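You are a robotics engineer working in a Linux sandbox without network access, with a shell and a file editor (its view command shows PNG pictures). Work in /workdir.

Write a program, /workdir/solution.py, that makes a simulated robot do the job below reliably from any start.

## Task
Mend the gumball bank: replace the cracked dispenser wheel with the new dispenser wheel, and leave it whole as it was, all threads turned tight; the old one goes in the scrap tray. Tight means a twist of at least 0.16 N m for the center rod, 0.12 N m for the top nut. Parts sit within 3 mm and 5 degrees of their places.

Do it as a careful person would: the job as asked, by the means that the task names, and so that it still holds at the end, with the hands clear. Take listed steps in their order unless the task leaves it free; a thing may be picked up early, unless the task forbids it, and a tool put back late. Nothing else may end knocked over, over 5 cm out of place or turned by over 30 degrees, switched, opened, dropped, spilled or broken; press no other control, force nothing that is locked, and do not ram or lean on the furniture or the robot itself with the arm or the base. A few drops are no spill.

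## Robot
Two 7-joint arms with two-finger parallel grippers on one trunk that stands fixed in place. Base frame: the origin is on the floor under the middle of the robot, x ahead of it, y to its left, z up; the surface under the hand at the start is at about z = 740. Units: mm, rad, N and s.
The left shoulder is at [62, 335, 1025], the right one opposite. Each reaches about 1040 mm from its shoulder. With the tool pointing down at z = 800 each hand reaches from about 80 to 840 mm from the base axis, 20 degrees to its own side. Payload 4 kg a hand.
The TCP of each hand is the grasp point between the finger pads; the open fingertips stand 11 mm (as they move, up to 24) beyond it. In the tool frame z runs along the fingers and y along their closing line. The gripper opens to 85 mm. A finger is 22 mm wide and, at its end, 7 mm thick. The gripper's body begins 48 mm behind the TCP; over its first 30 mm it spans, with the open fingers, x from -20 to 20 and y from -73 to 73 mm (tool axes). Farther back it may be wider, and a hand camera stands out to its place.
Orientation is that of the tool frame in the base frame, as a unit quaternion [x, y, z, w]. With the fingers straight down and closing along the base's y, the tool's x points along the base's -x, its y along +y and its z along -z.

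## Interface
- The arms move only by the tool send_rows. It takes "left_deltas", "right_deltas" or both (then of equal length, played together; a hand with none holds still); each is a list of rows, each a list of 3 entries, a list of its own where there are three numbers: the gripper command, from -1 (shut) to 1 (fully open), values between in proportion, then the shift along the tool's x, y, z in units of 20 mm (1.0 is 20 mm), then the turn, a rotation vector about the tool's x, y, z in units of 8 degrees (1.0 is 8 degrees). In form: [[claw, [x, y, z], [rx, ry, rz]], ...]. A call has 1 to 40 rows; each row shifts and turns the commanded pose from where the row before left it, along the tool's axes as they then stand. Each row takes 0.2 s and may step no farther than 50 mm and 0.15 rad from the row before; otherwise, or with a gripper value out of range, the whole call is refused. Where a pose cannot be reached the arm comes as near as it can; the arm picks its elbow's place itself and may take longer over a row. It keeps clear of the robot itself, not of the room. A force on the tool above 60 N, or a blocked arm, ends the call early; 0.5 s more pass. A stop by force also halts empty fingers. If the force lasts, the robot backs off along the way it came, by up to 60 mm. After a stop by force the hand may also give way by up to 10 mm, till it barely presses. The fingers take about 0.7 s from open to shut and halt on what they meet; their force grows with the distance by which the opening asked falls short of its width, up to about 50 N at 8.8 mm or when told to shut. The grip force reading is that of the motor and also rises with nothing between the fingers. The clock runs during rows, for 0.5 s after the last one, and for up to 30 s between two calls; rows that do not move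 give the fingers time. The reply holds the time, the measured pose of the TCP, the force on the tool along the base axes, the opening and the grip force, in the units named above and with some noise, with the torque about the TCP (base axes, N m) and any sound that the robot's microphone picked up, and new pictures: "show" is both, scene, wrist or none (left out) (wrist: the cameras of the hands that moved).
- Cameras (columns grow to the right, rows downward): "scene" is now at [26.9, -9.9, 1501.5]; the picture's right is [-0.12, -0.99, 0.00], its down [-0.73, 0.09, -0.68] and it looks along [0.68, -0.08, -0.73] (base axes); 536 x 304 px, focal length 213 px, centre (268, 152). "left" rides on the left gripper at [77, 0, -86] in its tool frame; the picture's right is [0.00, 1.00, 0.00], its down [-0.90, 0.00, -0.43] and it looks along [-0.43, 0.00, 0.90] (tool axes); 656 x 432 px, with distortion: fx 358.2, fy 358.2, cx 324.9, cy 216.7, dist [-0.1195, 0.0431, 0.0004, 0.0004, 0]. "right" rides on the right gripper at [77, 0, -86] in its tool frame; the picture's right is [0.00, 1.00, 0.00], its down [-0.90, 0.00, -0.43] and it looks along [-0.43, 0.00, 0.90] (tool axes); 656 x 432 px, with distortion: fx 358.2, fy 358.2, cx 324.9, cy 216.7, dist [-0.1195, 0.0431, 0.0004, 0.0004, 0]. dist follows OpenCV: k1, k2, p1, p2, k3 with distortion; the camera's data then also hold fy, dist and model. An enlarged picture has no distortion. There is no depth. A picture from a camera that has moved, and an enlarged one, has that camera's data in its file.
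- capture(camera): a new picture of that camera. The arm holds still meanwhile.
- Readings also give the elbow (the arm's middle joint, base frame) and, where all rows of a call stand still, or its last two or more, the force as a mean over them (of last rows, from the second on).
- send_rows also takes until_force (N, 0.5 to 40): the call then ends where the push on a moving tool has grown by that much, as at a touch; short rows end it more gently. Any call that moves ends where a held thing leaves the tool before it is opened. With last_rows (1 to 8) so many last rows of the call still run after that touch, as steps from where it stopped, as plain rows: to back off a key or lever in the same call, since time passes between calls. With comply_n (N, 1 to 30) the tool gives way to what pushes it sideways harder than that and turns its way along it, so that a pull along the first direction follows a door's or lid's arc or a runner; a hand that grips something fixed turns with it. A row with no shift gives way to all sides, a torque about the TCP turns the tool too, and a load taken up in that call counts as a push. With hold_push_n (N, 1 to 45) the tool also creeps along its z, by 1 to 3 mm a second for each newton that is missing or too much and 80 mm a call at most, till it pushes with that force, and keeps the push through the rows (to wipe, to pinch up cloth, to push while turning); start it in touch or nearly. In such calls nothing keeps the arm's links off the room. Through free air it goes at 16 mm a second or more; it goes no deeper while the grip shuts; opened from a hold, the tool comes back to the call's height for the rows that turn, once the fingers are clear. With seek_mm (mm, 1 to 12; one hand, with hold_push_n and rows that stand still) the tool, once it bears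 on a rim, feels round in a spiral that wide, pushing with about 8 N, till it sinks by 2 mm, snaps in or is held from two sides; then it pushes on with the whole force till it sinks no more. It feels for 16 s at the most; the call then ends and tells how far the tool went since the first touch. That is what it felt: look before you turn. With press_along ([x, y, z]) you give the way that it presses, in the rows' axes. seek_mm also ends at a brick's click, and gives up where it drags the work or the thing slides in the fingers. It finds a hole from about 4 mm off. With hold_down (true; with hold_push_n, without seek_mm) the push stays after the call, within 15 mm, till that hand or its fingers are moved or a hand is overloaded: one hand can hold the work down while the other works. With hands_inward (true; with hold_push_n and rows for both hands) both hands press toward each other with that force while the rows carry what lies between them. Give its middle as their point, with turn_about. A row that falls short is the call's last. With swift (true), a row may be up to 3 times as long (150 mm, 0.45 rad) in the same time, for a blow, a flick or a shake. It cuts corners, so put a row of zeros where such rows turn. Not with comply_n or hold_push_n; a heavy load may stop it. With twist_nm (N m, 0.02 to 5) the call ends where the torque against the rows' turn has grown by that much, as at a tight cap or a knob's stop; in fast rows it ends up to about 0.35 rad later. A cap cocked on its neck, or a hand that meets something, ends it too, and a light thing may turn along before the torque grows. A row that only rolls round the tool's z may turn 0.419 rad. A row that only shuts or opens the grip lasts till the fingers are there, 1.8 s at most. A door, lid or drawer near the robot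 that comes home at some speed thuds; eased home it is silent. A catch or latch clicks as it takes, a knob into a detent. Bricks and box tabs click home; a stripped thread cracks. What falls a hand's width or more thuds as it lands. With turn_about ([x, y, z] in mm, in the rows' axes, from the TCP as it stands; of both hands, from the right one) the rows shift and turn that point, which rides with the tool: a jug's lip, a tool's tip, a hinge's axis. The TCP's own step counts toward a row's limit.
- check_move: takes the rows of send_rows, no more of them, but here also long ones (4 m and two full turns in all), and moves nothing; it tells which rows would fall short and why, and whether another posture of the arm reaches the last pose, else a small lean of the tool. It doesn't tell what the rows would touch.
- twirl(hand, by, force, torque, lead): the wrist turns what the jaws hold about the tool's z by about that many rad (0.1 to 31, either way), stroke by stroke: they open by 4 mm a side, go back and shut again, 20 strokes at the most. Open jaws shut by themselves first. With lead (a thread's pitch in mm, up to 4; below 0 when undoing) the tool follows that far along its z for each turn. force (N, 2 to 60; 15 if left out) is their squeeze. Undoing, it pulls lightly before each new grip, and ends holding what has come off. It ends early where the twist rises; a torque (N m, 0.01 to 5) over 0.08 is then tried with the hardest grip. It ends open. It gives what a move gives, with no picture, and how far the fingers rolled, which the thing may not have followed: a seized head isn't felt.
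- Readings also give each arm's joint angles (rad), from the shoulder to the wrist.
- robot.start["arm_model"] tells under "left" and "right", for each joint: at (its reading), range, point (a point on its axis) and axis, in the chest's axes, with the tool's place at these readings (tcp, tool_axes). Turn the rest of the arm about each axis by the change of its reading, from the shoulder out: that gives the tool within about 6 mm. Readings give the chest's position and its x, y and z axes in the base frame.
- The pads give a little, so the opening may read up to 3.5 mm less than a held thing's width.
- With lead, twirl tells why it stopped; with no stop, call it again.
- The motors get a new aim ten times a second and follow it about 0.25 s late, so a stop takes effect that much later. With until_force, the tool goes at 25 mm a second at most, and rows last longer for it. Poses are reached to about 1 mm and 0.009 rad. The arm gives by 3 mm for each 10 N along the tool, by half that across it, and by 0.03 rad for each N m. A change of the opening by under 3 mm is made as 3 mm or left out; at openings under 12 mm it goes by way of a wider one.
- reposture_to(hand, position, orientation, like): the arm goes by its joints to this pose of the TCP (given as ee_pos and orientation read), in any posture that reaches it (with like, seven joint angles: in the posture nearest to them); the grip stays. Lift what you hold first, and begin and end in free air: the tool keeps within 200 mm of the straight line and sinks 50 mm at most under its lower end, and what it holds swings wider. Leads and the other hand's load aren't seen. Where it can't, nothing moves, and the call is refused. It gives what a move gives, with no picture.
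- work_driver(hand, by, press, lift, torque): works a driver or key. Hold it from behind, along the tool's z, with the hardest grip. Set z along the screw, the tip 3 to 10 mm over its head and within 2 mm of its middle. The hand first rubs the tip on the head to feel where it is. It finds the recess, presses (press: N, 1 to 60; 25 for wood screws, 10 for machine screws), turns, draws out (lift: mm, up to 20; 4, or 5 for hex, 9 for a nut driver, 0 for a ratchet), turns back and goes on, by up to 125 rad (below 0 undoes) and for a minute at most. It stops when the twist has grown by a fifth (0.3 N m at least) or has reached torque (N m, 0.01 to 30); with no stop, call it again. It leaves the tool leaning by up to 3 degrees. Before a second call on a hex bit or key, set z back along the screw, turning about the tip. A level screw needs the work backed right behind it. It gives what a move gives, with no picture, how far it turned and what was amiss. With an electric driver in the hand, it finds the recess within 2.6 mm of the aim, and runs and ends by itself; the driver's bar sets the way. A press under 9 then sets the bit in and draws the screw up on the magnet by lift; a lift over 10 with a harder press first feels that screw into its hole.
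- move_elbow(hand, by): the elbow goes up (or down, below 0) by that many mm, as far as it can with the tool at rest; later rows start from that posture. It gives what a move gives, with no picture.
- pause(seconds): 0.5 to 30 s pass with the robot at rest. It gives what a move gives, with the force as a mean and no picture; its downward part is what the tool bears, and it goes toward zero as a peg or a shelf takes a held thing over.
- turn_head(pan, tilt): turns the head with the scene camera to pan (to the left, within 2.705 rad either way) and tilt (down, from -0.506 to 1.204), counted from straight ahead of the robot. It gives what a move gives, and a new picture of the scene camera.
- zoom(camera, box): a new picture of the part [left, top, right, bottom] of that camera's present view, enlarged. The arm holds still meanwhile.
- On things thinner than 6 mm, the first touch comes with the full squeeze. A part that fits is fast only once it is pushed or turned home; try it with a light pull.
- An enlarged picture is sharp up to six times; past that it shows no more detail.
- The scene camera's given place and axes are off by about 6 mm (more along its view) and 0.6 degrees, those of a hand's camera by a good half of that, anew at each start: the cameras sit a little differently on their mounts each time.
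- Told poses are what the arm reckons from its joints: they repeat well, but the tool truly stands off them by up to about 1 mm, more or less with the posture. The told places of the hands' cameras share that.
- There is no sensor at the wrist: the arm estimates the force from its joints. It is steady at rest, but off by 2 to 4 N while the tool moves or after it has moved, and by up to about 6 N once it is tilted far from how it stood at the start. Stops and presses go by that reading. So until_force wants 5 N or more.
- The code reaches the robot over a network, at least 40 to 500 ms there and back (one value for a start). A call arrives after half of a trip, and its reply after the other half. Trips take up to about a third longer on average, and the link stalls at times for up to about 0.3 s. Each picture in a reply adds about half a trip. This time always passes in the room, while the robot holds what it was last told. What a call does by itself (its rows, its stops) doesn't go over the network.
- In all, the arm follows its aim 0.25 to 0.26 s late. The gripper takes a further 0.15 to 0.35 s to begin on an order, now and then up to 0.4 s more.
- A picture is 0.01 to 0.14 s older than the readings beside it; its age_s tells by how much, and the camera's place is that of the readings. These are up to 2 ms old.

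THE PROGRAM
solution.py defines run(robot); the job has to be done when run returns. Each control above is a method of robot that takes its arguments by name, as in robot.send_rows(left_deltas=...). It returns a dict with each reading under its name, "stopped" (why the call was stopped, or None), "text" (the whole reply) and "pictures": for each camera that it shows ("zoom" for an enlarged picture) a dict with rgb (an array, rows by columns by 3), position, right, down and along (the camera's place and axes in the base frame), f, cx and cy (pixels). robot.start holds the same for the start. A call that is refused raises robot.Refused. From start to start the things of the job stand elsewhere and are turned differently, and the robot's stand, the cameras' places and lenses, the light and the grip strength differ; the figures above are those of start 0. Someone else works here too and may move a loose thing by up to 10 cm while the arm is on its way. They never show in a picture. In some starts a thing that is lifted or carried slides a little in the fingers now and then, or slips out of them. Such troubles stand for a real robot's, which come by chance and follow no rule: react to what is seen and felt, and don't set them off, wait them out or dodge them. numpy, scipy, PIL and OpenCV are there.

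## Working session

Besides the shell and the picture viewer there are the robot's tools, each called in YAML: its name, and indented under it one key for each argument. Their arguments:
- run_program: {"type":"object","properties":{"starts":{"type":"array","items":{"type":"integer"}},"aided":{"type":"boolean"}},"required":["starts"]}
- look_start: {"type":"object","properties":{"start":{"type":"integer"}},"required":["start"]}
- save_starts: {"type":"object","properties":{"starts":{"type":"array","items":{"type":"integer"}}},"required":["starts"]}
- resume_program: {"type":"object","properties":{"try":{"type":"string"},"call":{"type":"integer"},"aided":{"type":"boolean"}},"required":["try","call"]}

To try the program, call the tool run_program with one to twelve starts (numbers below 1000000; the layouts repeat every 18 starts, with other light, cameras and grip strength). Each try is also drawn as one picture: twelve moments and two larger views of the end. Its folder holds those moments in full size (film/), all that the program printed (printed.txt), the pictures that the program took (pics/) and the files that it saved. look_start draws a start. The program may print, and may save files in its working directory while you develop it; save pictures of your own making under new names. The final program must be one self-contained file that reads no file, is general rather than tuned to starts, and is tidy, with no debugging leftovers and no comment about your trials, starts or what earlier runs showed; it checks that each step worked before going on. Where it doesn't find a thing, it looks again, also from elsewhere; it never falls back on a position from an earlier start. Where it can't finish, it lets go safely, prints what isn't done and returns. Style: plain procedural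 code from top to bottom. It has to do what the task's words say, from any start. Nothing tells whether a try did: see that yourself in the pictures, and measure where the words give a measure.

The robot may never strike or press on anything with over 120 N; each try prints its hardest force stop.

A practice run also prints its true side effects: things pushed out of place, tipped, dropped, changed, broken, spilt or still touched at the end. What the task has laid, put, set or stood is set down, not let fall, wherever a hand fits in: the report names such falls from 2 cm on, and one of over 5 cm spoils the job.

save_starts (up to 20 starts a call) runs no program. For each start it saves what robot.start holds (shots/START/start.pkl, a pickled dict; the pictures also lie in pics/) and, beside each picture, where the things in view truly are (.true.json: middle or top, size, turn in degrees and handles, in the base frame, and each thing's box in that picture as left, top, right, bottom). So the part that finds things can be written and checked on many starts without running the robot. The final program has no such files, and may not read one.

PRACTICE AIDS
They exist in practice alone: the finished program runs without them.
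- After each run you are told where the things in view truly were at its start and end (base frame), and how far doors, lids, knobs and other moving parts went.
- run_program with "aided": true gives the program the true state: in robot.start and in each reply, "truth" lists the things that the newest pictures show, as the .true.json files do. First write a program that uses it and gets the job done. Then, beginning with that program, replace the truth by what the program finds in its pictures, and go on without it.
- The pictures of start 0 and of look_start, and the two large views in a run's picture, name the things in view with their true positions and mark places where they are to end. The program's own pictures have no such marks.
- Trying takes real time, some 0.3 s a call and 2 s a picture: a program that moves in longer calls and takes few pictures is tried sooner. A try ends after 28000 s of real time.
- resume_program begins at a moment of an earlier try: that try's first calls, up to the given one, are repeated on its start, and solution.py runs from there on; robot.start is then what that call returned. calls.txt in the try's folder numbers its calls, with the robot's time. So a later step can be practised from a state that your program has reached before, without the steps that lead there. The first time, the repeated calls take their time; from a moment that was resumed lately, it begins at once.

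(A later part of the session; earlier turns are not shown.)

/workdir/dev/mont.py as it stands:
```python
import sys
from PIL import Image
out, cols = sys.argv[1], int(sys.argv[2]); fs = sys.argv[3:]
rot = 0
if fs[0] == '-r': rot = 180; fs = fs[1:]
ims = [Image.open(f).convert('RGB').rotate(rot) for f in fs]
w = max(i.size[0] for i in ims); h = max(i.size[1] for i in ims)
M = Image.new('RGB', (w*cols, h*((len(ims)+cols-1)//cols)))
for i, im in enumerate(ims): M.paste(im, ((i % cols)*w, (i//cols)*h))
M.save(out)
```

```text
up t 72.3 [329.4, -200.9, 899.8] [0.708, 0.706, -0.001, -0.001] F [1.0, -0.1, 0.0] T [0.13, -0.12, 0.16] w 25.2 gf 30.1
    truth new dispenser wheel ([330.0, -200.0, 876.0], 147.0, 0, [866.0, 886.0])
carried t 75.3 [380.6, -380.1, 899.9] [0.707, 0.707, 0.002, 0.0] F [0.6, -0.2, -0.8] T [0.02, 0.19, -0.01] w 25.2 gf 29.1
    truth new dispenser wheel ([381.0, -380.0, 876.0], 147.0, 1, [866.0, 887.0])
   stopped: stopped in row 8 (right hand): the force on the tool changed by as much as was asked; the commanded pose now lies on the row's line, as far along as the tool got
down t 79.6 [380.9, -380.2, 773.7] [0.706, 0.708, -0.001, -0.002] F [-0.2, 0.6, 0.4] T [-0.2, -0.19, -0.11] w 25.2 gf 29.7
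    truth new dispenser wheel ([381.0, -380.0, 750.0], 147.0, 0, [740.0, 760.0])
grip t 93.0 [379.8, -380.4, 773.8] [0.706, 0.708, -0.001, 0.002] F [-0.3, -0.2, -0.5] T [0.18, -0.1, 0.03] w 25.2 gf 30.1
    truth new dispenser wheel ([380.0, -380.0, 750.0], 148.0, 0, [740.0, 760.0])
up t 95.7 [379.8, -380.6, 900.2] [0.71, 0.705, 0.001, -0.003] F [-0.2, 0.3, -1.0] T [-0.05, -0.1, 0.05] w 25.2 gf 29.7
    truth new dispenser wheel ([380.0, -380.0, 876.0], 147.0, 1, [866.0, 886.0])
carried t 99.5 [330.0, -99.3, 898.5] [0.707, 0.707, -0.001, 0.0] F [-0.2, 1.0, -0.2] T [-0.29, -0.25, 0.12] w 25.2 gf 29.8
    truth new dispenser wheel ([330.0, -99.0, 874.0], 148.0, 0, [864.0, 885.0])
   stopped: stopped in row 8 (right hand): the force on the tool changed by as much as was asked; the commanded pose now lies on the row's line, as far along as the tool got
down t 103.9 [330.4, -100.5, 773.9] [0.707, 0.707, 0.001, 0.002] F [-0.6, 0.4, 0.4] T [-0.01, -0.25, 0.07] w 25.2 gf 29.3

start 12: the program ran to its end; ended at 101 s after 69 calls; force stops 0; side effects: none; picture: runs/011_start12/film.png
truly, at the start (base frame, mm): new dispenser wheel middle [490.0, -190.0, 750.0], turned 87.0 degrees; baffle cone middle [575.0, -50.0, 849.0], turned -90.0 degrees; stirrer star middle [575.0, -50.0, 863.0], turned -90.0 degrees; clear globe middle [575.0, -50.0, 884.0], turned -90.0 degrees; neck collar middle [575.0, -50.0, 937.0], turned -90.0 degrees; domed lid middle [575.0, -50.0, 949.0], turned -90.0 degrees; center rod middle [575.0, -50.0, 918.0], turned -90.0 degrees; top nut middle [575.0, -50.0, 967.0], turned -90.0 degrees; cracked dispenser wheel middle [575.0, -50.0, 832.0], turned -90.0 degrees; scrap top [565.0, 189.0, 744.0], turned -102.0 degrees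; scrap tray middle [565.0, 189.0, 755.0], turned -102.0 degrees; gumball bank stand middle [574.0, -50.0, 810.0], turned -90.0 degrees
truly, at the end (base frame, mm): new dispenser wheel middle [330.0, -99.0, 750.0], turned 87.0 degrees; baffle cone middle [575.0, -50.0, 849.0], turned -90.0 degrees; stirrer star middle [575.0, -50.0, 863.0], turned -90.0 degrees; clear globe middle [575.0, -50.0, 884.0], turned -90.0 degrees; neck collar middle [575.0, -50.0, 937.0], turned -90.0 degrees; domed lid middle [575.0, -50.0, 949.0], turned -90.0 degrees; center rod middle [575.0, -50.0, 918.0], turned -90.0 degrees; top nut middle [575.0, -50.0, 967.0], turned -90.0 degrees; cracked dispenser wheel middle [575.0, -50.0, 832.0], turned -90.0 degrees; scrap top [565.0, 189.0, 744.0], turned -102.0 degrees; gumball bank stand middle [574.0, -50.0, 810.0], turned -90.0 degrees; scrap tray middle [565.0, 189.0, 755.0], turned -102.0 degrees
nser wheel ([490.0, -190.0, 877.0], 87.0, 1, [867.0, 888.0])
carried t 49.9 [330.5, -199.8, 899.9] [0.707, 0.707, 0.0, -0.002] F [1.3, -2.0, 0.0] T [0.36, 0.22, -0.11] w 25.9 gf 36.9
    truth new dispenser wheel ([330.0, -199.0, 876.0], 87.0, 1, [866.0, 887.0])
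   stopped: stopped in row 9 (right hand): the force on the tool changed by as much as was asked; the commanded pose now lies on the row's line, as far along as the tool got
down t 54.1 [330.5, -199.9, 773.2] [0.707, 0.707, -0.001, 0.001] F [1.3, -1.7, 0.2] T [0.19, 0.18, 0.08] w 25.9 gf 36.5
    truth new dispenser wheel ([330.0, -199.0, 750.0], 87.0, 0, [740.0, 760.0])
grip t 63.9 [330.0, -200.3, 773.9] [0.708, 0.706, -0.001, 0.001] F [1.3, -0.3, 0.0] T [0.02, 0.07, 0.05] w 25.9 gf 30.1
    truth new dispenser wheel ([330.0, -199.0, 750.0], 87.0, 0, [740.0, 760.0])
up t 66.5 [329.6, -200.7, 900.0] [0.708, 0.706, 0.0, 0.0] F [0.0, -0.8, -0.5] T [0.23, -0.01, -0.09] w 25.9 gf 29.3
    truth new dispenser wheel ([330.0, -200.0, 876.0], 87.0, 0, [866.0, 886.0])
carried t 69.1 [380.9, -380.2, 897.8] [0.707, 0.707, 0.0, -0.001] F [1.2, -1.2, -1.6] T [0.18, 0.18, 0.03] w 25.9 gf 29.6
    truth new dispenser wheel ([381.0, -379.0, 874.0], 87.0, 0, [864.0, 884.0])
   stopped: stopped in row 9 (right hand): the force on the tool changed by as much as was asked; the commanded pose now lies on the row's line, as far along as the tool got
down t 73.0 [380.3, -379.7, 773.9] [0.707, 0.707, 0.001, -0.001] F [0.5, -0.9, 0.6] T [0.12, 0.13, 0.09] w 25.9 gf 29.7
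    truth new dispenser wheel ([380.0, -378.0, 750.0], 87.0, 0, [740.0, 760.0])
grip t 87.1 [380.4, -379.6, 773.5] [0.706, 0.708, -0.001, 0.0] F [0.3, -1.8, -0.7] T [0.22, -0.04, -0.01] w 25.9 gf 36.6
    truth new dispenser wheel ([380.0, -378.0, 750.0], 87.0, 0, [740.0, 760.0])
up t 89.5 [379.7, -380.3, 900.7] [0.706, 0.708, -0.001, 0.001] F [0.7, -1.7, -1.1] T [0.3, 0.08, -0.13] w 25.9 gf 36.6
    truth new dispenser wheel ([379.0, -379.0, 877.0], 87.0, 0, [867.0, 887.0])
carried t 92.8 [330.6, -98.6, 899.3] [0.706, 0.708, -0.001, 0.0] F [0.8, -0.7, 0.0] T [0.11, 0.0, 0.03] w 25.9 gf 36.3
    truth new dispenser wheel ([330.0, -98.0, 876.0], 87.0, 0, [866.0, 887.0])
   stopped: stopped in row 10 (right hand): the force on the tool changed by as much as was asked; the commanded pose now lies on the row's line, as far along as the tool got
down t 97.0 [330.2, -100.4, 773.7] [0.709, 0.705, 0.0, -0.001] F [0.6, -1.3, 0.5] T [0.21, 0.16, 0.09] w 25.9 gf 36.2

start 13: the program ran to its end; ended at 121 s after 69 calls; force stops 0; side effects: none; picture: runs/011_start13/film.png
truly, at the start (base frame, mm): new dispenser wheel middle [674.0, -294.0, 750.0], turned -7.0 degrees; baffle cone middle [575.0, -50.0, 849.0], turned -90.0 degrees; stirrer star middle [575.0, -50.0, 863.0], turned -90.0 degrees; clear globe middle [575.0, -50.0, 884.0], turned -90.0 degrees; neck collar middle [575.0, -50.0, 937.0], turned -90.0 degrees; domed lid middle [575.0, -50.0, 949.0], turned -90.0 degrees; center rod middle [575.0, -50.0, 918.0], turned -90.0 degrees; top nut middle [575.0, -50.0, 967.0], turned -90.0 degrees; cracked dispenser wheel middle [575.0, -50.0, 832.0], turned -90.0 degrees; scrap top [704.0, 318.0, 744.0], turned -114.0 degrees; gumball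 bank stand middle [574.0, -50.0, 810.0], turned -90.0 degrees
truly, at the end (base frame, mm): new dispenser wheel middle [330.0, -101.0, 750.0], turned -7.0 degrees; baffle cone middle [575.0, -50.0, 849.0], turned -90.0 degrees; stirrer star middle [575.0, -50.0, 863.0], turned -90.0 degrees; clear globe middle [575.0, -50.0, 884.0], turned -90.0 degrees; neck collar middle [575.0, -50.0, 937.0], turned -90.0 degrees; domed lid middle [575.0, -50.0, 949.0], turned -90.0 degrees; center rod middle [575.0, -50.0, 918.0], turned -90.0 degrees; top nut middle [575.0, -50.0, 967.0], turned -90.0 degrees; cracked dispenser wheel middle [575.0, -50.0, 832.0], turned -90.0 degrees; scrap top [704.0, 318.0, 744.0], turned -114.0 degrees; gumball bank stand middle [574.0, -50.0, 810.0], turned -90.0 degrees
heel ([674.0, -295.0, 876.0], -6.0, 0, [866.0, 886.0])
carried t 62.1 [329.8, -200.6, 898.6] [0.706, 0.708, 0.001, 0.001] F [1.1, -1.3, 0.8] T [0.17, 0.24, -0.11] w 25.6 gf 40.0
    truth new dispenser wheel ([329.0, -201.0, 875.0], -6.0, 0, [865.0, 885.0])
   stopped: stopped in row 8 (right hand): the force on the tool changed by as much as was asked; the commanded pose now lies on the row's line, as far along as the tool got
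down t 67.0 [330.2, -199.5, 773.3] [0.706, 0.708, 0.0, 0.0] F [0.8, -0.5, 1.9] T [0.0, 0.14, 0.11] w 25.6 gf 40.2
    truth new dispenser wheel ([330.0, -201.0, 750.0], -6.0, 0, [740.0, 760.0])
grip t 79.5 [330.2, -199.4, 774.0] [0.709, 0.705, 0.001, 0.001] F [0.1, -1.2, 1.1] T [0.06, 0.03, -0.13] w 25.6 gf 33.7
    truth new dispenser wheel ([330.0, -201.0, 750.0], -6.0, 0, [740.0, 760.0])
up t 82.5 [329.9, -200.2, 900.6] [0.705, 0.709, -0.001, -0.001] F [0.6, -0.3, 0.4] T [-0.18, 0.02, -0.29] w 25.6 gf 33.0
    truth new dispenser wheel ([330.0, -202.0, 876.0], -6.0, 0, [866.0, 886.0])
carried t 85.7 [380.0, -380.6, 898.9] [0.708, 0.706, 0.0, -0.002] F [-0.7, 0.6, 1.0] T [-0.29, 0.04, -0.1] w 25.6 gf 33.1
    truth new dispenser wheel ([379.0, -382.0, 875.0], -6.0, 0, [865.0, 885.0])
   stopped: stopped in row 9 (right hand): the force on the tool changed by as much as was asked; the commanded pose now lies on the row's line, as far along as the tool got
down t 90.6 [379.9, -380.0, 774.1] [0.708, 0.707, -0.001, 0.004] F [-0.6, -1.1, 1.7] T [0.07, 0.07, -0.03] w 25.6 gf 33.2
    truth new dispenser wheel ([379.0, -381.0, 750.0], -6.0, 0, [740.0, 760.0])
grip t 103.7 [379.9, -380.9, 774.3] [0.708, 0.707, 0.003, 0.003] F [-0.7, -0.6, 1.6] T [0.17, -0.02, -0.12] w 25.6 gf 33.0
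    truth new dispenser wheel ([379.0, -381.0, 750.0], -6.0, 0, [740.0, 760.0])
up t 106.7 [380.2, -379.5, 900.3] [0.708, 0.706, 0.0, 0.0] F [0.7, -0.3, 0.6] T [-0.1, 0.16, -0.22] w 25.6 gf 32.5
    truth new dispenser wheel ([380.0, -380.0, 876.0], -6.0, 0, [865.0, 886.0])
carried t 110.7 [329.1, -100.2, 899.4] [0.705, 0.709, -0.001, -0.001] F [0.7, 0.4, 0.5] T [0.08, 0.05, -0.1] w 25.6 gf 32.4
    truth new dispenser wheel ([329.0, -101.0, 875.0], -6.0, 1, [864.0, 885.0])
   stopped: stopped in row 8 (right hand): the force on the tool changed by as much as was asked; the commanded pose now lies on the row's line, as far along as the tool got
down t 115.5 [330.2, -100.4, 774.6] [0.706, 0.708, 0.0, 0.001] F [0.7, -0.1, 1.3] T [0.02, 0.07, -0.24] w 25.6 gf 32.6

start 14: the program ran to its end; ended at 95 s after 69 calls; force stops 0; side effects: none; picture: runs/011_start14/film.png
truly, at the start (base frame, mm): new dispenser wheel middle [428.0, -93.0, 750.0], turned 87.0 degrees; baffle cone middle [625.0, 0.0, 849.0], turned -90.0 degrees; stirrer star middle [625.0, 0.0, 863.0], turned -90.0 degrees; clear globe middle [625.0, 0.0, 884.0], turned -90.0 degrees; neck collar middle [625.0, 0.0, 937.0], turned -90.0 degrees; domed lid middle [625.0, 0.0, 949.0], turned -90.0 degrees; center rod middle [625.0, 0.0, 918.0], turned -90.0 degrees; top nut middle [625.0, 0.0, 967.0], turned -90.0 degrees; cracked dispenser wheel middle [625.0, 0.0, 832.0], turned -90.0 degrees; scrap top [546.0, 240.0, 744.0], turned -72.0 degrees; scrap tray middle [546.0, 240.0, 755.0], turned -72.0 degrees
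truly, at the end (base frame, mm): new dispenser wheel middle [330.0, -99.0, 750.0], turned 87.0 degrees; baffle cone middle [625.0, 0.0, 849.0], turned -90.0 degrees; stirrer star middle [625.0, 0.0, 863.0], turned -90.0 degrees; clear globe middle [625.0, 0.0, 884.0], turned -90.0 degrees; neck collar middle [625.0, 0.0, 937.0], turned -90.0 degrees; domed lid middle [625.0, 0.0, 949.0], turned -90.0 degrees; center rod middle [625.0, 0.0, 918.0], turned -90.0 degrees; top nut middle [625.0, 0.0, 967.0], turned -90.0 degrees; cracked dispenser wheel middle [625.0, 0.0, 832.0], turned -90.0 degrees; scrap top [546.0, 240.0, 744.0], turned -72.0 degrees; gumball bank stand middle [624.0, 0.0, 810.0], turned -90.0 degrees; scrap tray middle [546.0, 240.0, 755.0], turned -72.0 degrees
 wheel ([428.0, -93.0, 877.0], 87.0, 1, [867.0, 887.0])
carried t 46.1 [329.9, -200.1, 899.9] [0.707, 0.707, 0.001, -0.001] F [1.1, -1.9, -0.9] T [0.22, 0.26, -0.15] w 25.9 gf 35.7
    truth new dispenser wheel ([329.0, -200.0, 877.0], 87.0, 1, [867.0, 887.0])
   stopped: stopped in row 9 (right hand): the force on the tool changed by as much as was asked; the commanded pose now lies on the row's line, as far along as the tool got
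down t 50.0 [330.5, -200.0, 773.2] [0.707, 0.707, 0.0, 0.0] F [-0.6, -4.9, 2.2] T [0.53, 0.03, -0.13] w 25.9 gf 35.3
    truth new dispenser wheel ([330.0, -200.0, 750.0], 87.0, 0, [740.0, 760.0])
grip t 60.4 [329.6, -200.6, 772.8] [0.707, 0.708, 0.001, -0.002] F [0.1, -2.3, -0.3] T [0.31, 0.02, 0.01] w 25.9 gf 35.6
    truth new dispenser wheel ([329.0, -200.0, 750.0], 87.0, 0, [740.0, 760.0])
up t 62.7 [329.4, -200.1, 900.2] [0.707, 0.708, 0.001, -0.004] F [0.9, -3.6, 1.6] T [0.39, 0.24, -0.13] w 25.9 gf 36.8
    truth new dispenser wheel ([329.0, -199.0, 877.0], 87.0, 0, [867.0, 887.0])
carried t 65.1 [380.2, -380.4, 900.7] [0.709, 0.705, -0.004, 0.001] F [-0.7, -2.2, 0.8] T [0.23, 0.05, 0.01] w 25.9 gf 35.8
    truth new dispenser wheel ([379.0, -380.0, 877.0], 87.0, 1, [867.0, 888.0])
   stopped: stopped in row 10 (right hand): the force on the tool changed by as much as was asked; the commanded pose now lies on the row's line, as far along as the tool got
down t 69.1 [380.6, -379.8, 773.3] [0.706, 0.708, 0.001, 0.0] F [0.4, -3.0, 2.1] T [0.43, 0.18, 0.19] w 25.9 gf 35.2
    truth new dispenser wheel ([380.0, -379.0, 750.0], 87.0, 0, [740.0, 760.0])
grip t 80.6 [380.6, -379.7, 773.5] [0.709, 0.705, -0.001, 0.001] F [1.0, -1.9, 0.5] T [0.06, 0.25, 0.1] w 25.9 gf 35.7
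    truth new dispenser wheel ([380.0, -379.0, 750.0], 87.0, 0, [740.0, 760.0])
up t 82.9 [380.0, -379.9, 899.8] [0.705, 0.709, 0.0, 0.001] F [0.5, -4.6, -1.4] T [0.55, 0.13, -0.08] w 25.9 gf 35.7
    truth new dispenser wheel ([379.0, -379.0, 876.0], 88.0, 0, [866.0, 886.0])
carried t 86.2 [329.9, -100.7, 899.8] [0.706, 0.708, 0.001, -0.001] F [-1.2, -2.4, 0.3] T [0.27, -0.07, 0.0] w 25.9 gf 36.0
    truth new dispenser wheel ([330.0, -100.0, 876.0], 88.0, 0, [866.0, 887.0])
   stopped: stopped in row 9 (right hand): the force on the tool changed by as much as was asked; the commanded pose now lies on the row's line, as far along as the tool got
down t 90.2 [330.7, -99.7, 773.3] [0.709, 0.705, 0.001, -0.001] F [0.3, -2.0, 1.7] T [0.25, 0.16, 0.0] w 25.9 gf 36.0
```

```bash
cd /workdir; ls runs
```

```text
002_start1
003_start1
004_start1
005_start1
006_start1
007_start1
008_start1
009_start1
010_start1
011_start0
011_start12
011_start13
011_start14
011_start2
011_start3
011_start4
011_start5
011_start6
011_start7
011_start8
011_start9
```

```bash
cd /workdir/runs; grep -l MOVED 011_*/printed.txt; grep -h "^touch" 011_*/printed.txt | cut -c1-50; sed -n 1,12p 011_start2/printed.txt | cut -c1-150; python3 ../dev/mont.py ../pics/m.png 3 011_start{0,3,4,5,7,8,12,13,14}/cal1.png;  python3 ../dev/mont.py ../pics/m2.png 3 011_start{0,3,4,5,7,8,12,13,14}/scene.png 011_start{2,8,12}/scene_z.png
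```

```text
touch t 34.8 [625.1, -100.0, 999.8] [0.707, 0.707,
touch t 36.4 [575.0, -49.7, 999.6] [0.707, 0.707, 
touch t 44.8 [575.2, -49.5, 1000.6] [0.707, 0.708,
touch t 34.3 [625.3, -0.0, 1000.5] [0.706, 0.708, 
touch t 33.5 [625.4, -0.0, 1000.2] [0.705, 0.71, -
touch t 33.2 [575.1, -149.8, 999.8] [0.71, 0.705, 
touch t 35.2 [624.7, 0.2, 999.9] [0.705, 0.709, -0
touch t 44.6 [575.3, -100.2, 999.7] [0.707, 0.708,
touch t 32.7 [625.1, 0.1, 1000.7] [0.707, 0.707, 0
touch t 42.8 [575.5, -50.6, 1000.0] [0.708, 0.706,
touch t 34.6 [625.3, -50.0, 1000.0] [0.708, 0.706,
touch t 38.6 [624.8, -100.6, 999.5] [0.705, 0.709,
[-0.742, -0.15, -0.185, 1.754, -0.033, 1.536, 2.129] [0.031, -0.183, 0.422, 1.77, 0.077, 1.538, 1.953] [9.0, 291.1, 1441.1] [-14.0, -338.2, 1438.9]
cal t 8.3 [625.4, 0.2, 1013.6] [0.258, 0.966, -0.001, -0.003] F [-0.9, -1.2, 0.9] T [0.08, -0.21, -0.11] w 85.0 gf 0.1
[0.522, 0.974, -0.019, 0.398, 0.012, 1.773, 2.089]
cal t 11.5 [625.5, 0.3, 1012.0] [0.868, 0.496, 0.002, 0.0] F [1.2, -0.4, -0.1] T [0.1, 0.23, -0.09] w 85.0 gf 0.1
[0.56, 0.955, 0.162, 0.445, -0.134, 1.744, 0.55]
cal t 14.7 [625.6, 0.0, 1012.5] [0.966, -0.257, 0.002, 0.0] F [0.4, 0.3, 0.3] T [-0.05, -0.04, -0.1] w 85.0 gf 0.0
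[0.607, 0.96, 0.389, 0.445, -0.319, 1.761, -0.96]
cal t 17.6 [624.8, -0.2, 1012.4] [-0.574, 0.819, -0.001, 0.0] F [0.6, -1.2, 0.2] T [0.12, 0.06, -0.13] w 85.0 gf 0.1
[0.637, 0.967, 0.534, 0.449, -0.442, 1.775, -2.327]
   stopped: stopped in row 7 (right hand): the force on the tool changed by as much as was asked; the commanded pose now lies on the row's line, as fa
touch t 33.5 [625.4, -0.0, 1000.2] [0.705, 0.71, -0.002, 0.001] F [-0.4, -2.1, 2.5] T [0.25, 0.0, 0.01] w 0.0 gf 36.2
    truth new dispenser wheel ([657.0, -210.0, 750.0], 171.0, 0, [740.0, 760.0])
```

View /workdir/pics/m.png

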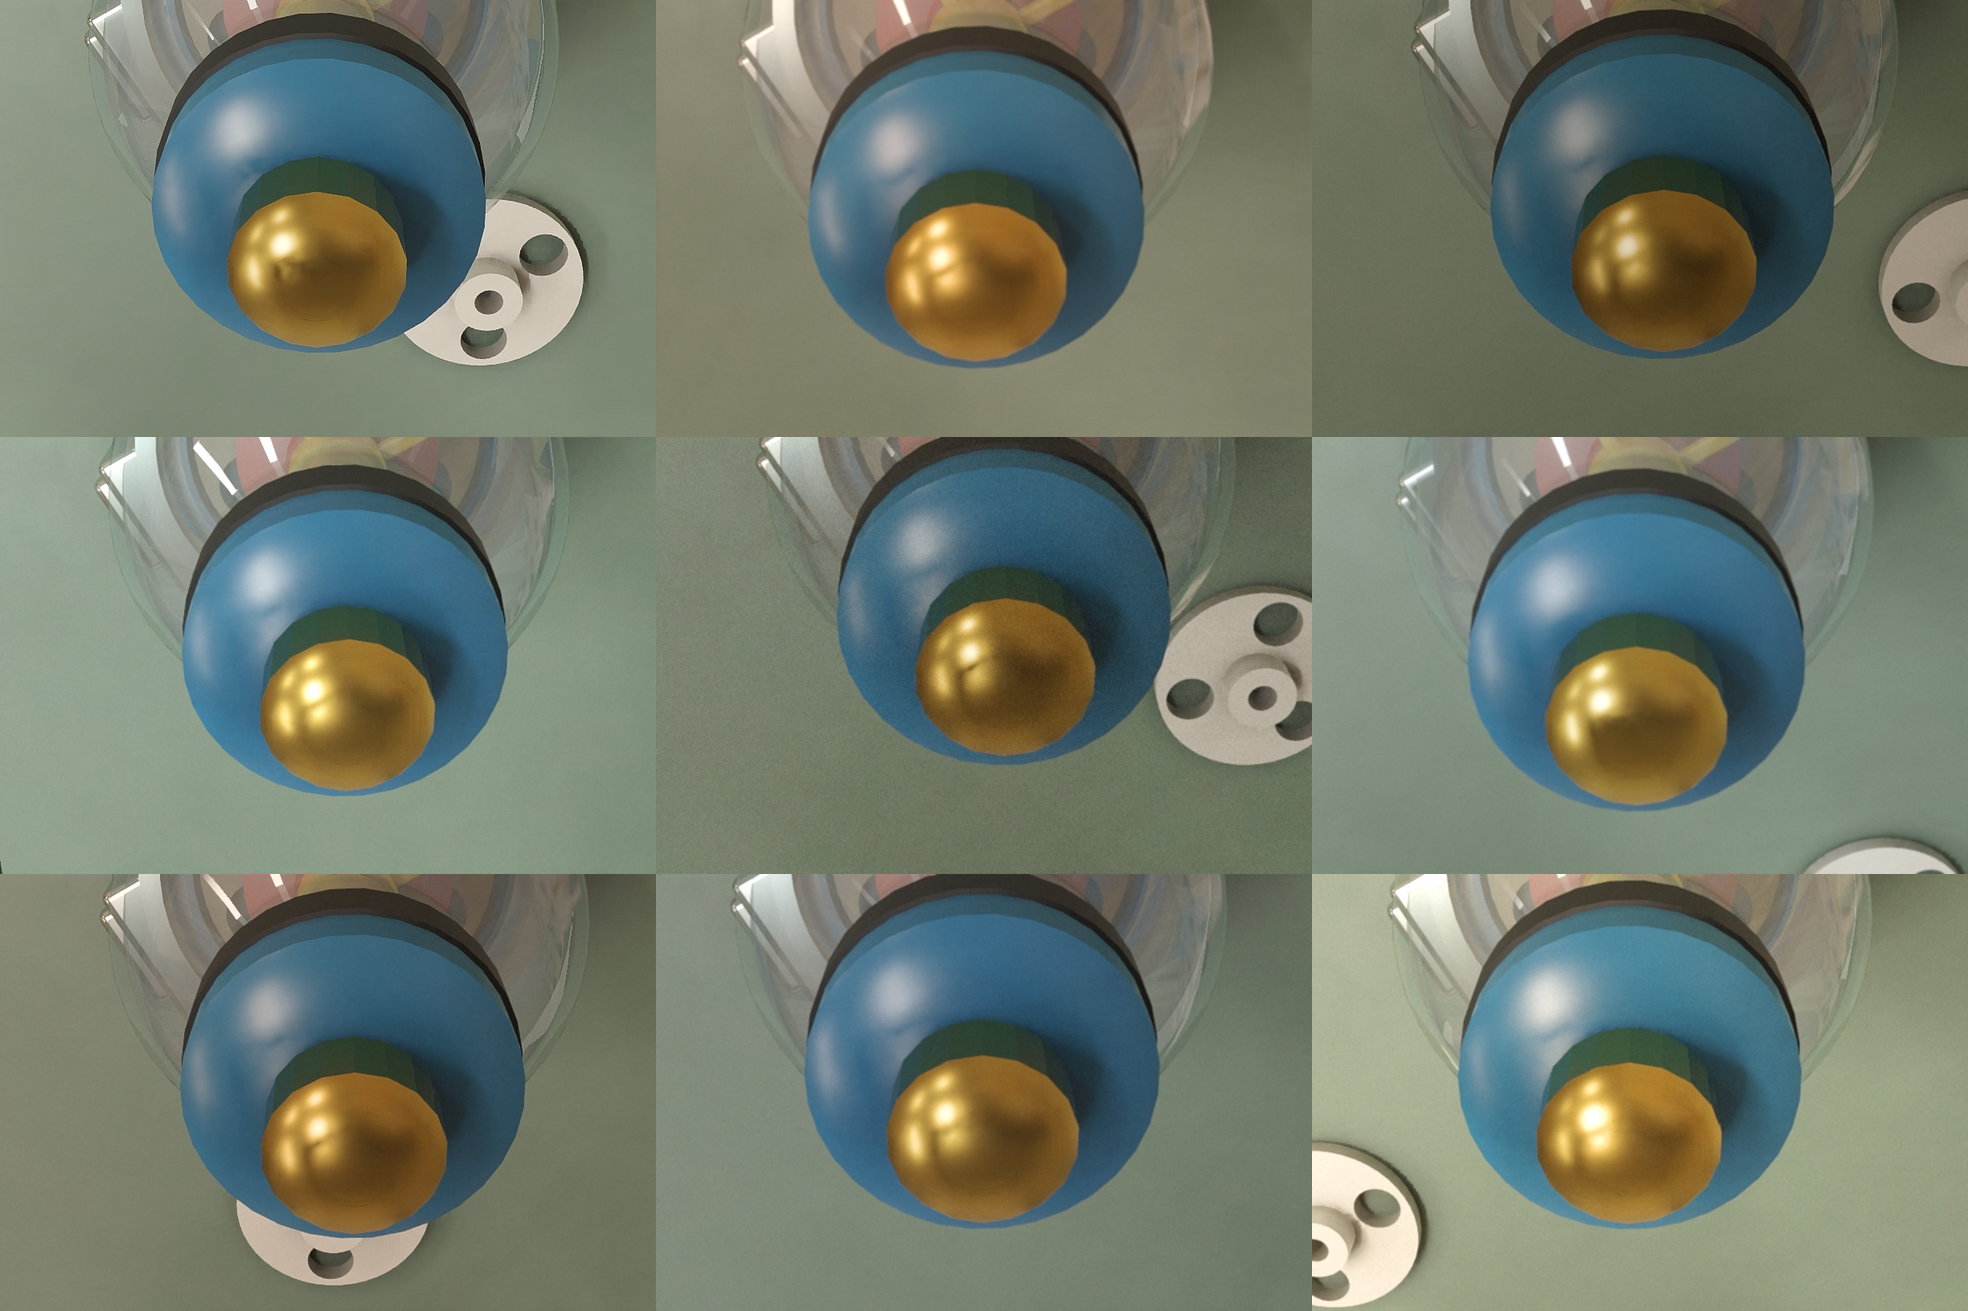

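View /workdir/pics/m2.png

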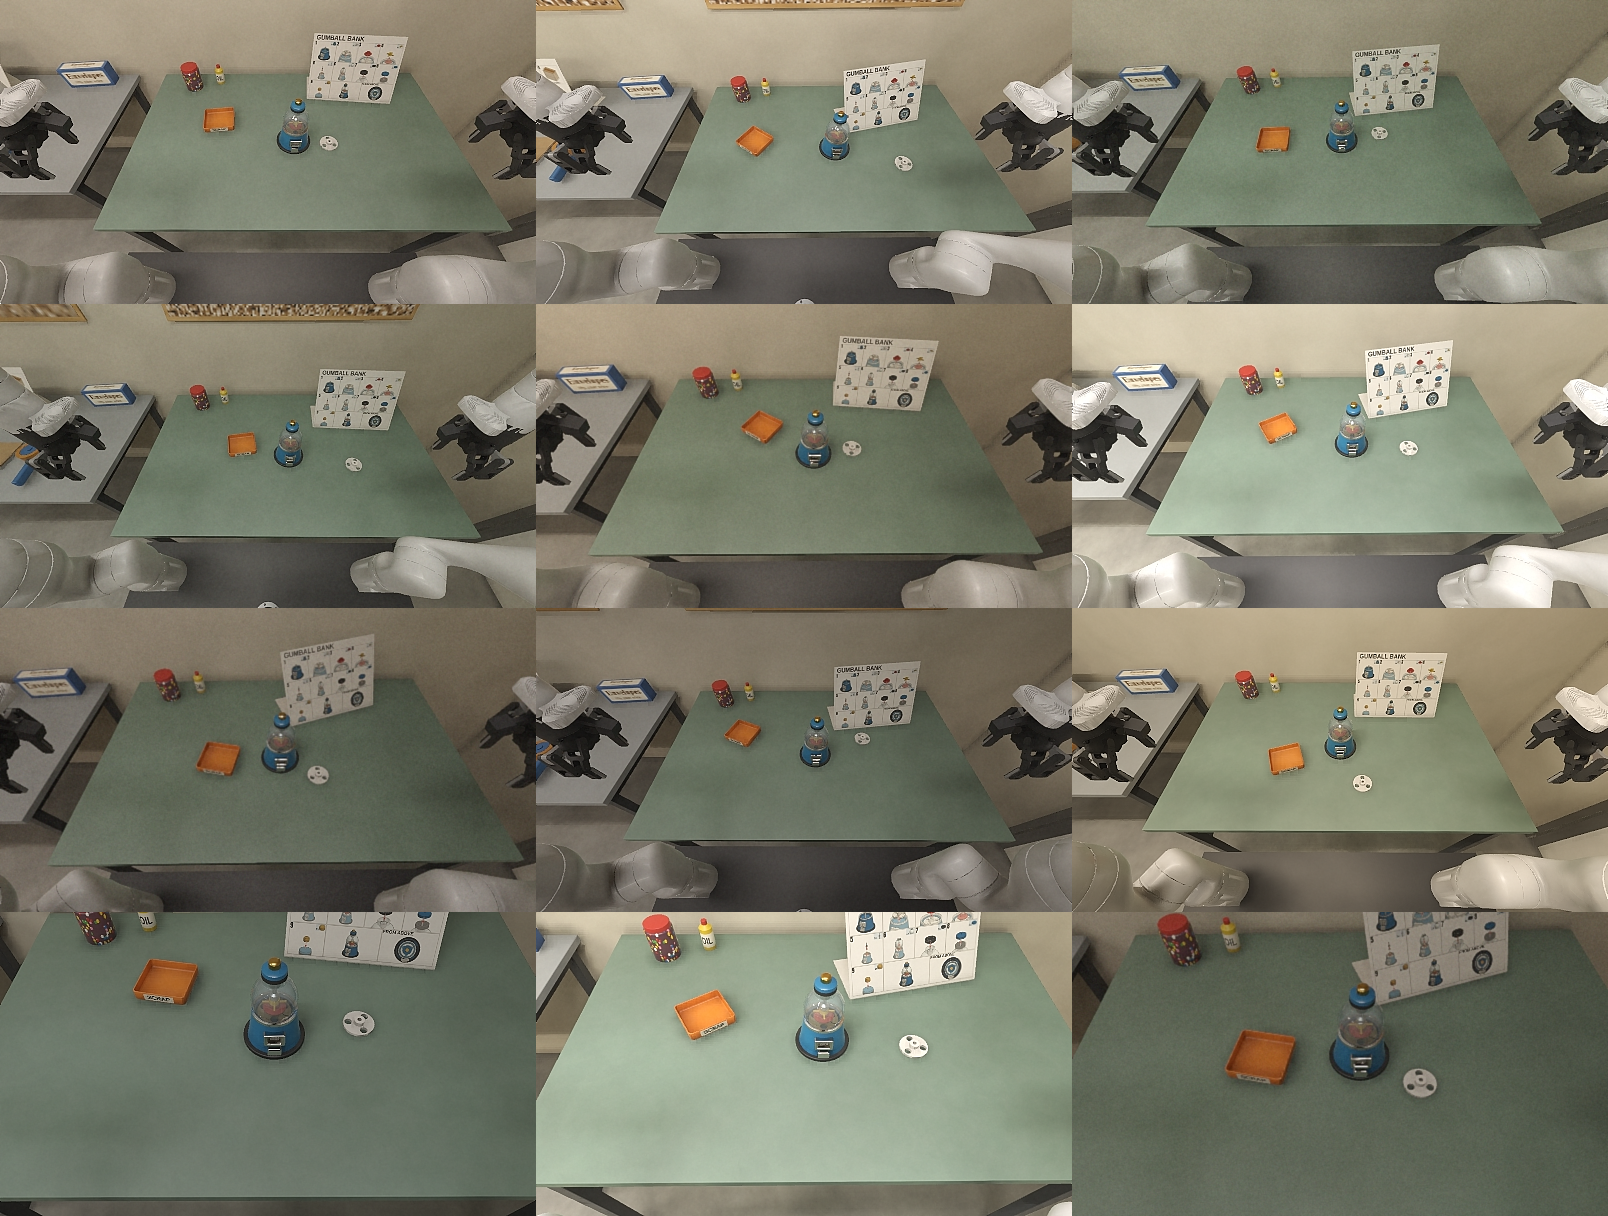

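```bash
cd /workdir && ls -la && ls dev runs shots && cat dev/lib0.py
```

```text
total 56
drwxr-xr-x  7 agent agent  4096 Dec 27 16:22 .
drwxr-xr-x 22 root  root   4096 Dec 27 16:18 ..
drwxr-xr-x  2 agent agent  4096 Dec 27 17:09 dev
drwxr-xr-x  2 agent agent  4096 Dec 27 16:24 pics
drwxr-xr-x 23 agent agent  4096 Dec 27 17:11 runs
drwxr-xr-x 20 agent agent  4096 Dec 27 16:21 shots
-rw-r--r--  1 agent agent  6840 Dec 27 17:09 solution.py
drwxr-xr-x  3 agent agent  4096 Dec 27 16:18 start0
-rw-r--r--  1 agent agent 17581 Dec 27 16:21 truth.txt
dev:
e1.py
e2.py
e3.py
e4.py
e5.py
e6.py
e7.py
e8.py
e9.py
lib0.py
mont.py

runs:
002_start1
003_start1
004_start1
005_start1
006_start1
007_start1
008_start1
009_start1
010_start1
011_start0
011_start12
011_start13
011_start14
011_start2
011_start3
011_start4
011_start5
011_start6
011_start7
011_start8
011_start9

shots:
0
1
10
11
12
13
14
15
16
17
2
3
4
5
6
7
8
9
import numpy as np, cv2, json, pickle
from scipy.spatial.transform import Rotation as Rot
from PIL import Image

DOWN = Rot.from_quat([0, 1, 0, 0])
class S: pass

def down(yaw=0.0, pitch=0.0):
    return Rot.from_euler('z', yaw, degrees=True) * Rot.from_euler('y', -pitch, degrees=True) * DOWN

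def init(robot):
    S.robot = robot; S.last = robot.start
    S.claw = {h: min(1.0, robot.start[h + '_grip_width'] / 42.5 - 1) for h in ('left', 'right')}
    S.truth = {}
    note(robot.start)

def note(r):
    S.last = {**S.last, **r}
    for t in r.get('truth', []) or []:
        S.truth[t['name']] = t
    return r

def pose(h):
    return np.array(S.last[h + '_ee_pos']), Rot.from_quat(S.last[h + '_orientation'])

def rows_to(h, p, R=None, step=40.0, turn=0.14, claw=None, start=None):
    p0, R0 = start or pose(h)
    R = R0 if R is None else R
    p = np.array(p, float)
    rv = (R0.inv() * R).as_rotvec()
    n = max(1, int(np.ceil(max(np.linalg.norm(p - p0) / step, np.linalg.norm(rv) / turn))))
    c = S.claw[h] if claw is None else claw
    rows = []
    for i in range(n):
        Ri = R0 * Rot.from_rotvec(rv * i / n)
        rows.append([c, (Ri.inv().apply((p - p0) / n) / 20).tolist(), (np.degrees(rv / n) / 8).tolist()])
    return rows

def send(h, rows, **kw):
    for i in range(0, len(rows), 40):
        r = note(S.robot.send_rows(**{h + '_deltas': rows[i:i + 40]}, **kw))
        if r['stopped']: print('   stopped:', r['stopped']); break
    S.claw[h] = rows[-1][0]
    return r

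def move(h, p, R=None, step=40.0, claw=None, **kw):
    return send(h, rows_to(h, p, R, step, claw=claw), **kw)

def grip(h, w, n=1):
    c = float(np.clip(w / 42.5 - 1, -1, 1))
    return send(h, [[c, [0, 0, 0], [0, 0, 0]]] * n)

def st(h, tag=''):
    r = S.last
    print(tag, 't', r['t'], r[h + '_ee_pos'], r[h + '_orientation'], 'F', r[h + '_contact_force'], 'T', r[h + '_wrist_torque'], 'w', r[h + '_grip_width'], 'gf', r[h + '_gripper_force'])

def save(name, pic):
    Image.fromarray(pic['rgb']).save(name + '.png')
    pickle.dump(pic, open(name + '.pkl', 'wb'))

def cap(cam, name):
    r = note(S.robot.capture(camera=cam)); save(name, r['pictures'][cam]); return r['pictures'][cam]

def zoom(cam, box, name):
    r = note(S.robot.zoom(camera=cam, box=[int(b) for b in box])); save(name, r['pictures']['zoom']); return r['pictures']['zoom']

def proj(pic, P):
    d = np.atleast_2d(np.array(P, float)) - pic['position']
    x = d @ pic['right'] / (d @ pic['along']); y = d @ pic['down'] / (d @ pic['along'])
    if 'dist' in pic:
        k1, k2, p1, p2, k3 = pic['dist']; r2 = x * x + y * y
        k = 1 + k1 * r2 + k2 * r2 ** 2 + k3 * r2 ** 3
        x, y = x * k + 2 * p1 * x * y + p2 * (r2 + 2 * x * x), y * k + p1 * (r2 + 2 * y * y) + 2 * p2 * x * y
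    return np.stack([pic['cx'] + pic['f'] * x, pic['cy'] + pic.get('fy', pic['f']) * y], -1)

def zp(cam, pic, P, half, name):
    u = proj(pic, P)[0]
    w = half; h = half * 432 / 656
    u = np.clip(u, [w, h], [656 - w, 432 - h])
    return zoom(cam, [u[0]-w, u[1]-h, u[0]+w, u[1]+h], name)

def tr(*names):
    for n in names:
        t = S.truth.get(n)
        print('    truth', n, t and (t['centre'], t['yaw'], t['tilt'], t['foot_top_z']))

def tip(w):
    return float(np.interp(w, [0, 26, 40, 55, 70, 85], [24, 24, 22.6, 20, 16.3, 11.2]))

def short(r):
    return ' | '.join(l for l in r['text'].split('\n') if not l.startswith(('left_', 'right_', 'chest', 'head')))

def fine(h, p, R, tol=0.25, n=3):
    move(h, p, R)
    for i in range(n):
        e = np.array(p) - pose(h)[0]
        if np.abs(e).max() < tol: break
        print('      fine', np.round(e, 2), np.round((pose(h)[1] * R.inv()).as_rotvec(), 4))
        move(h, p, R)
```

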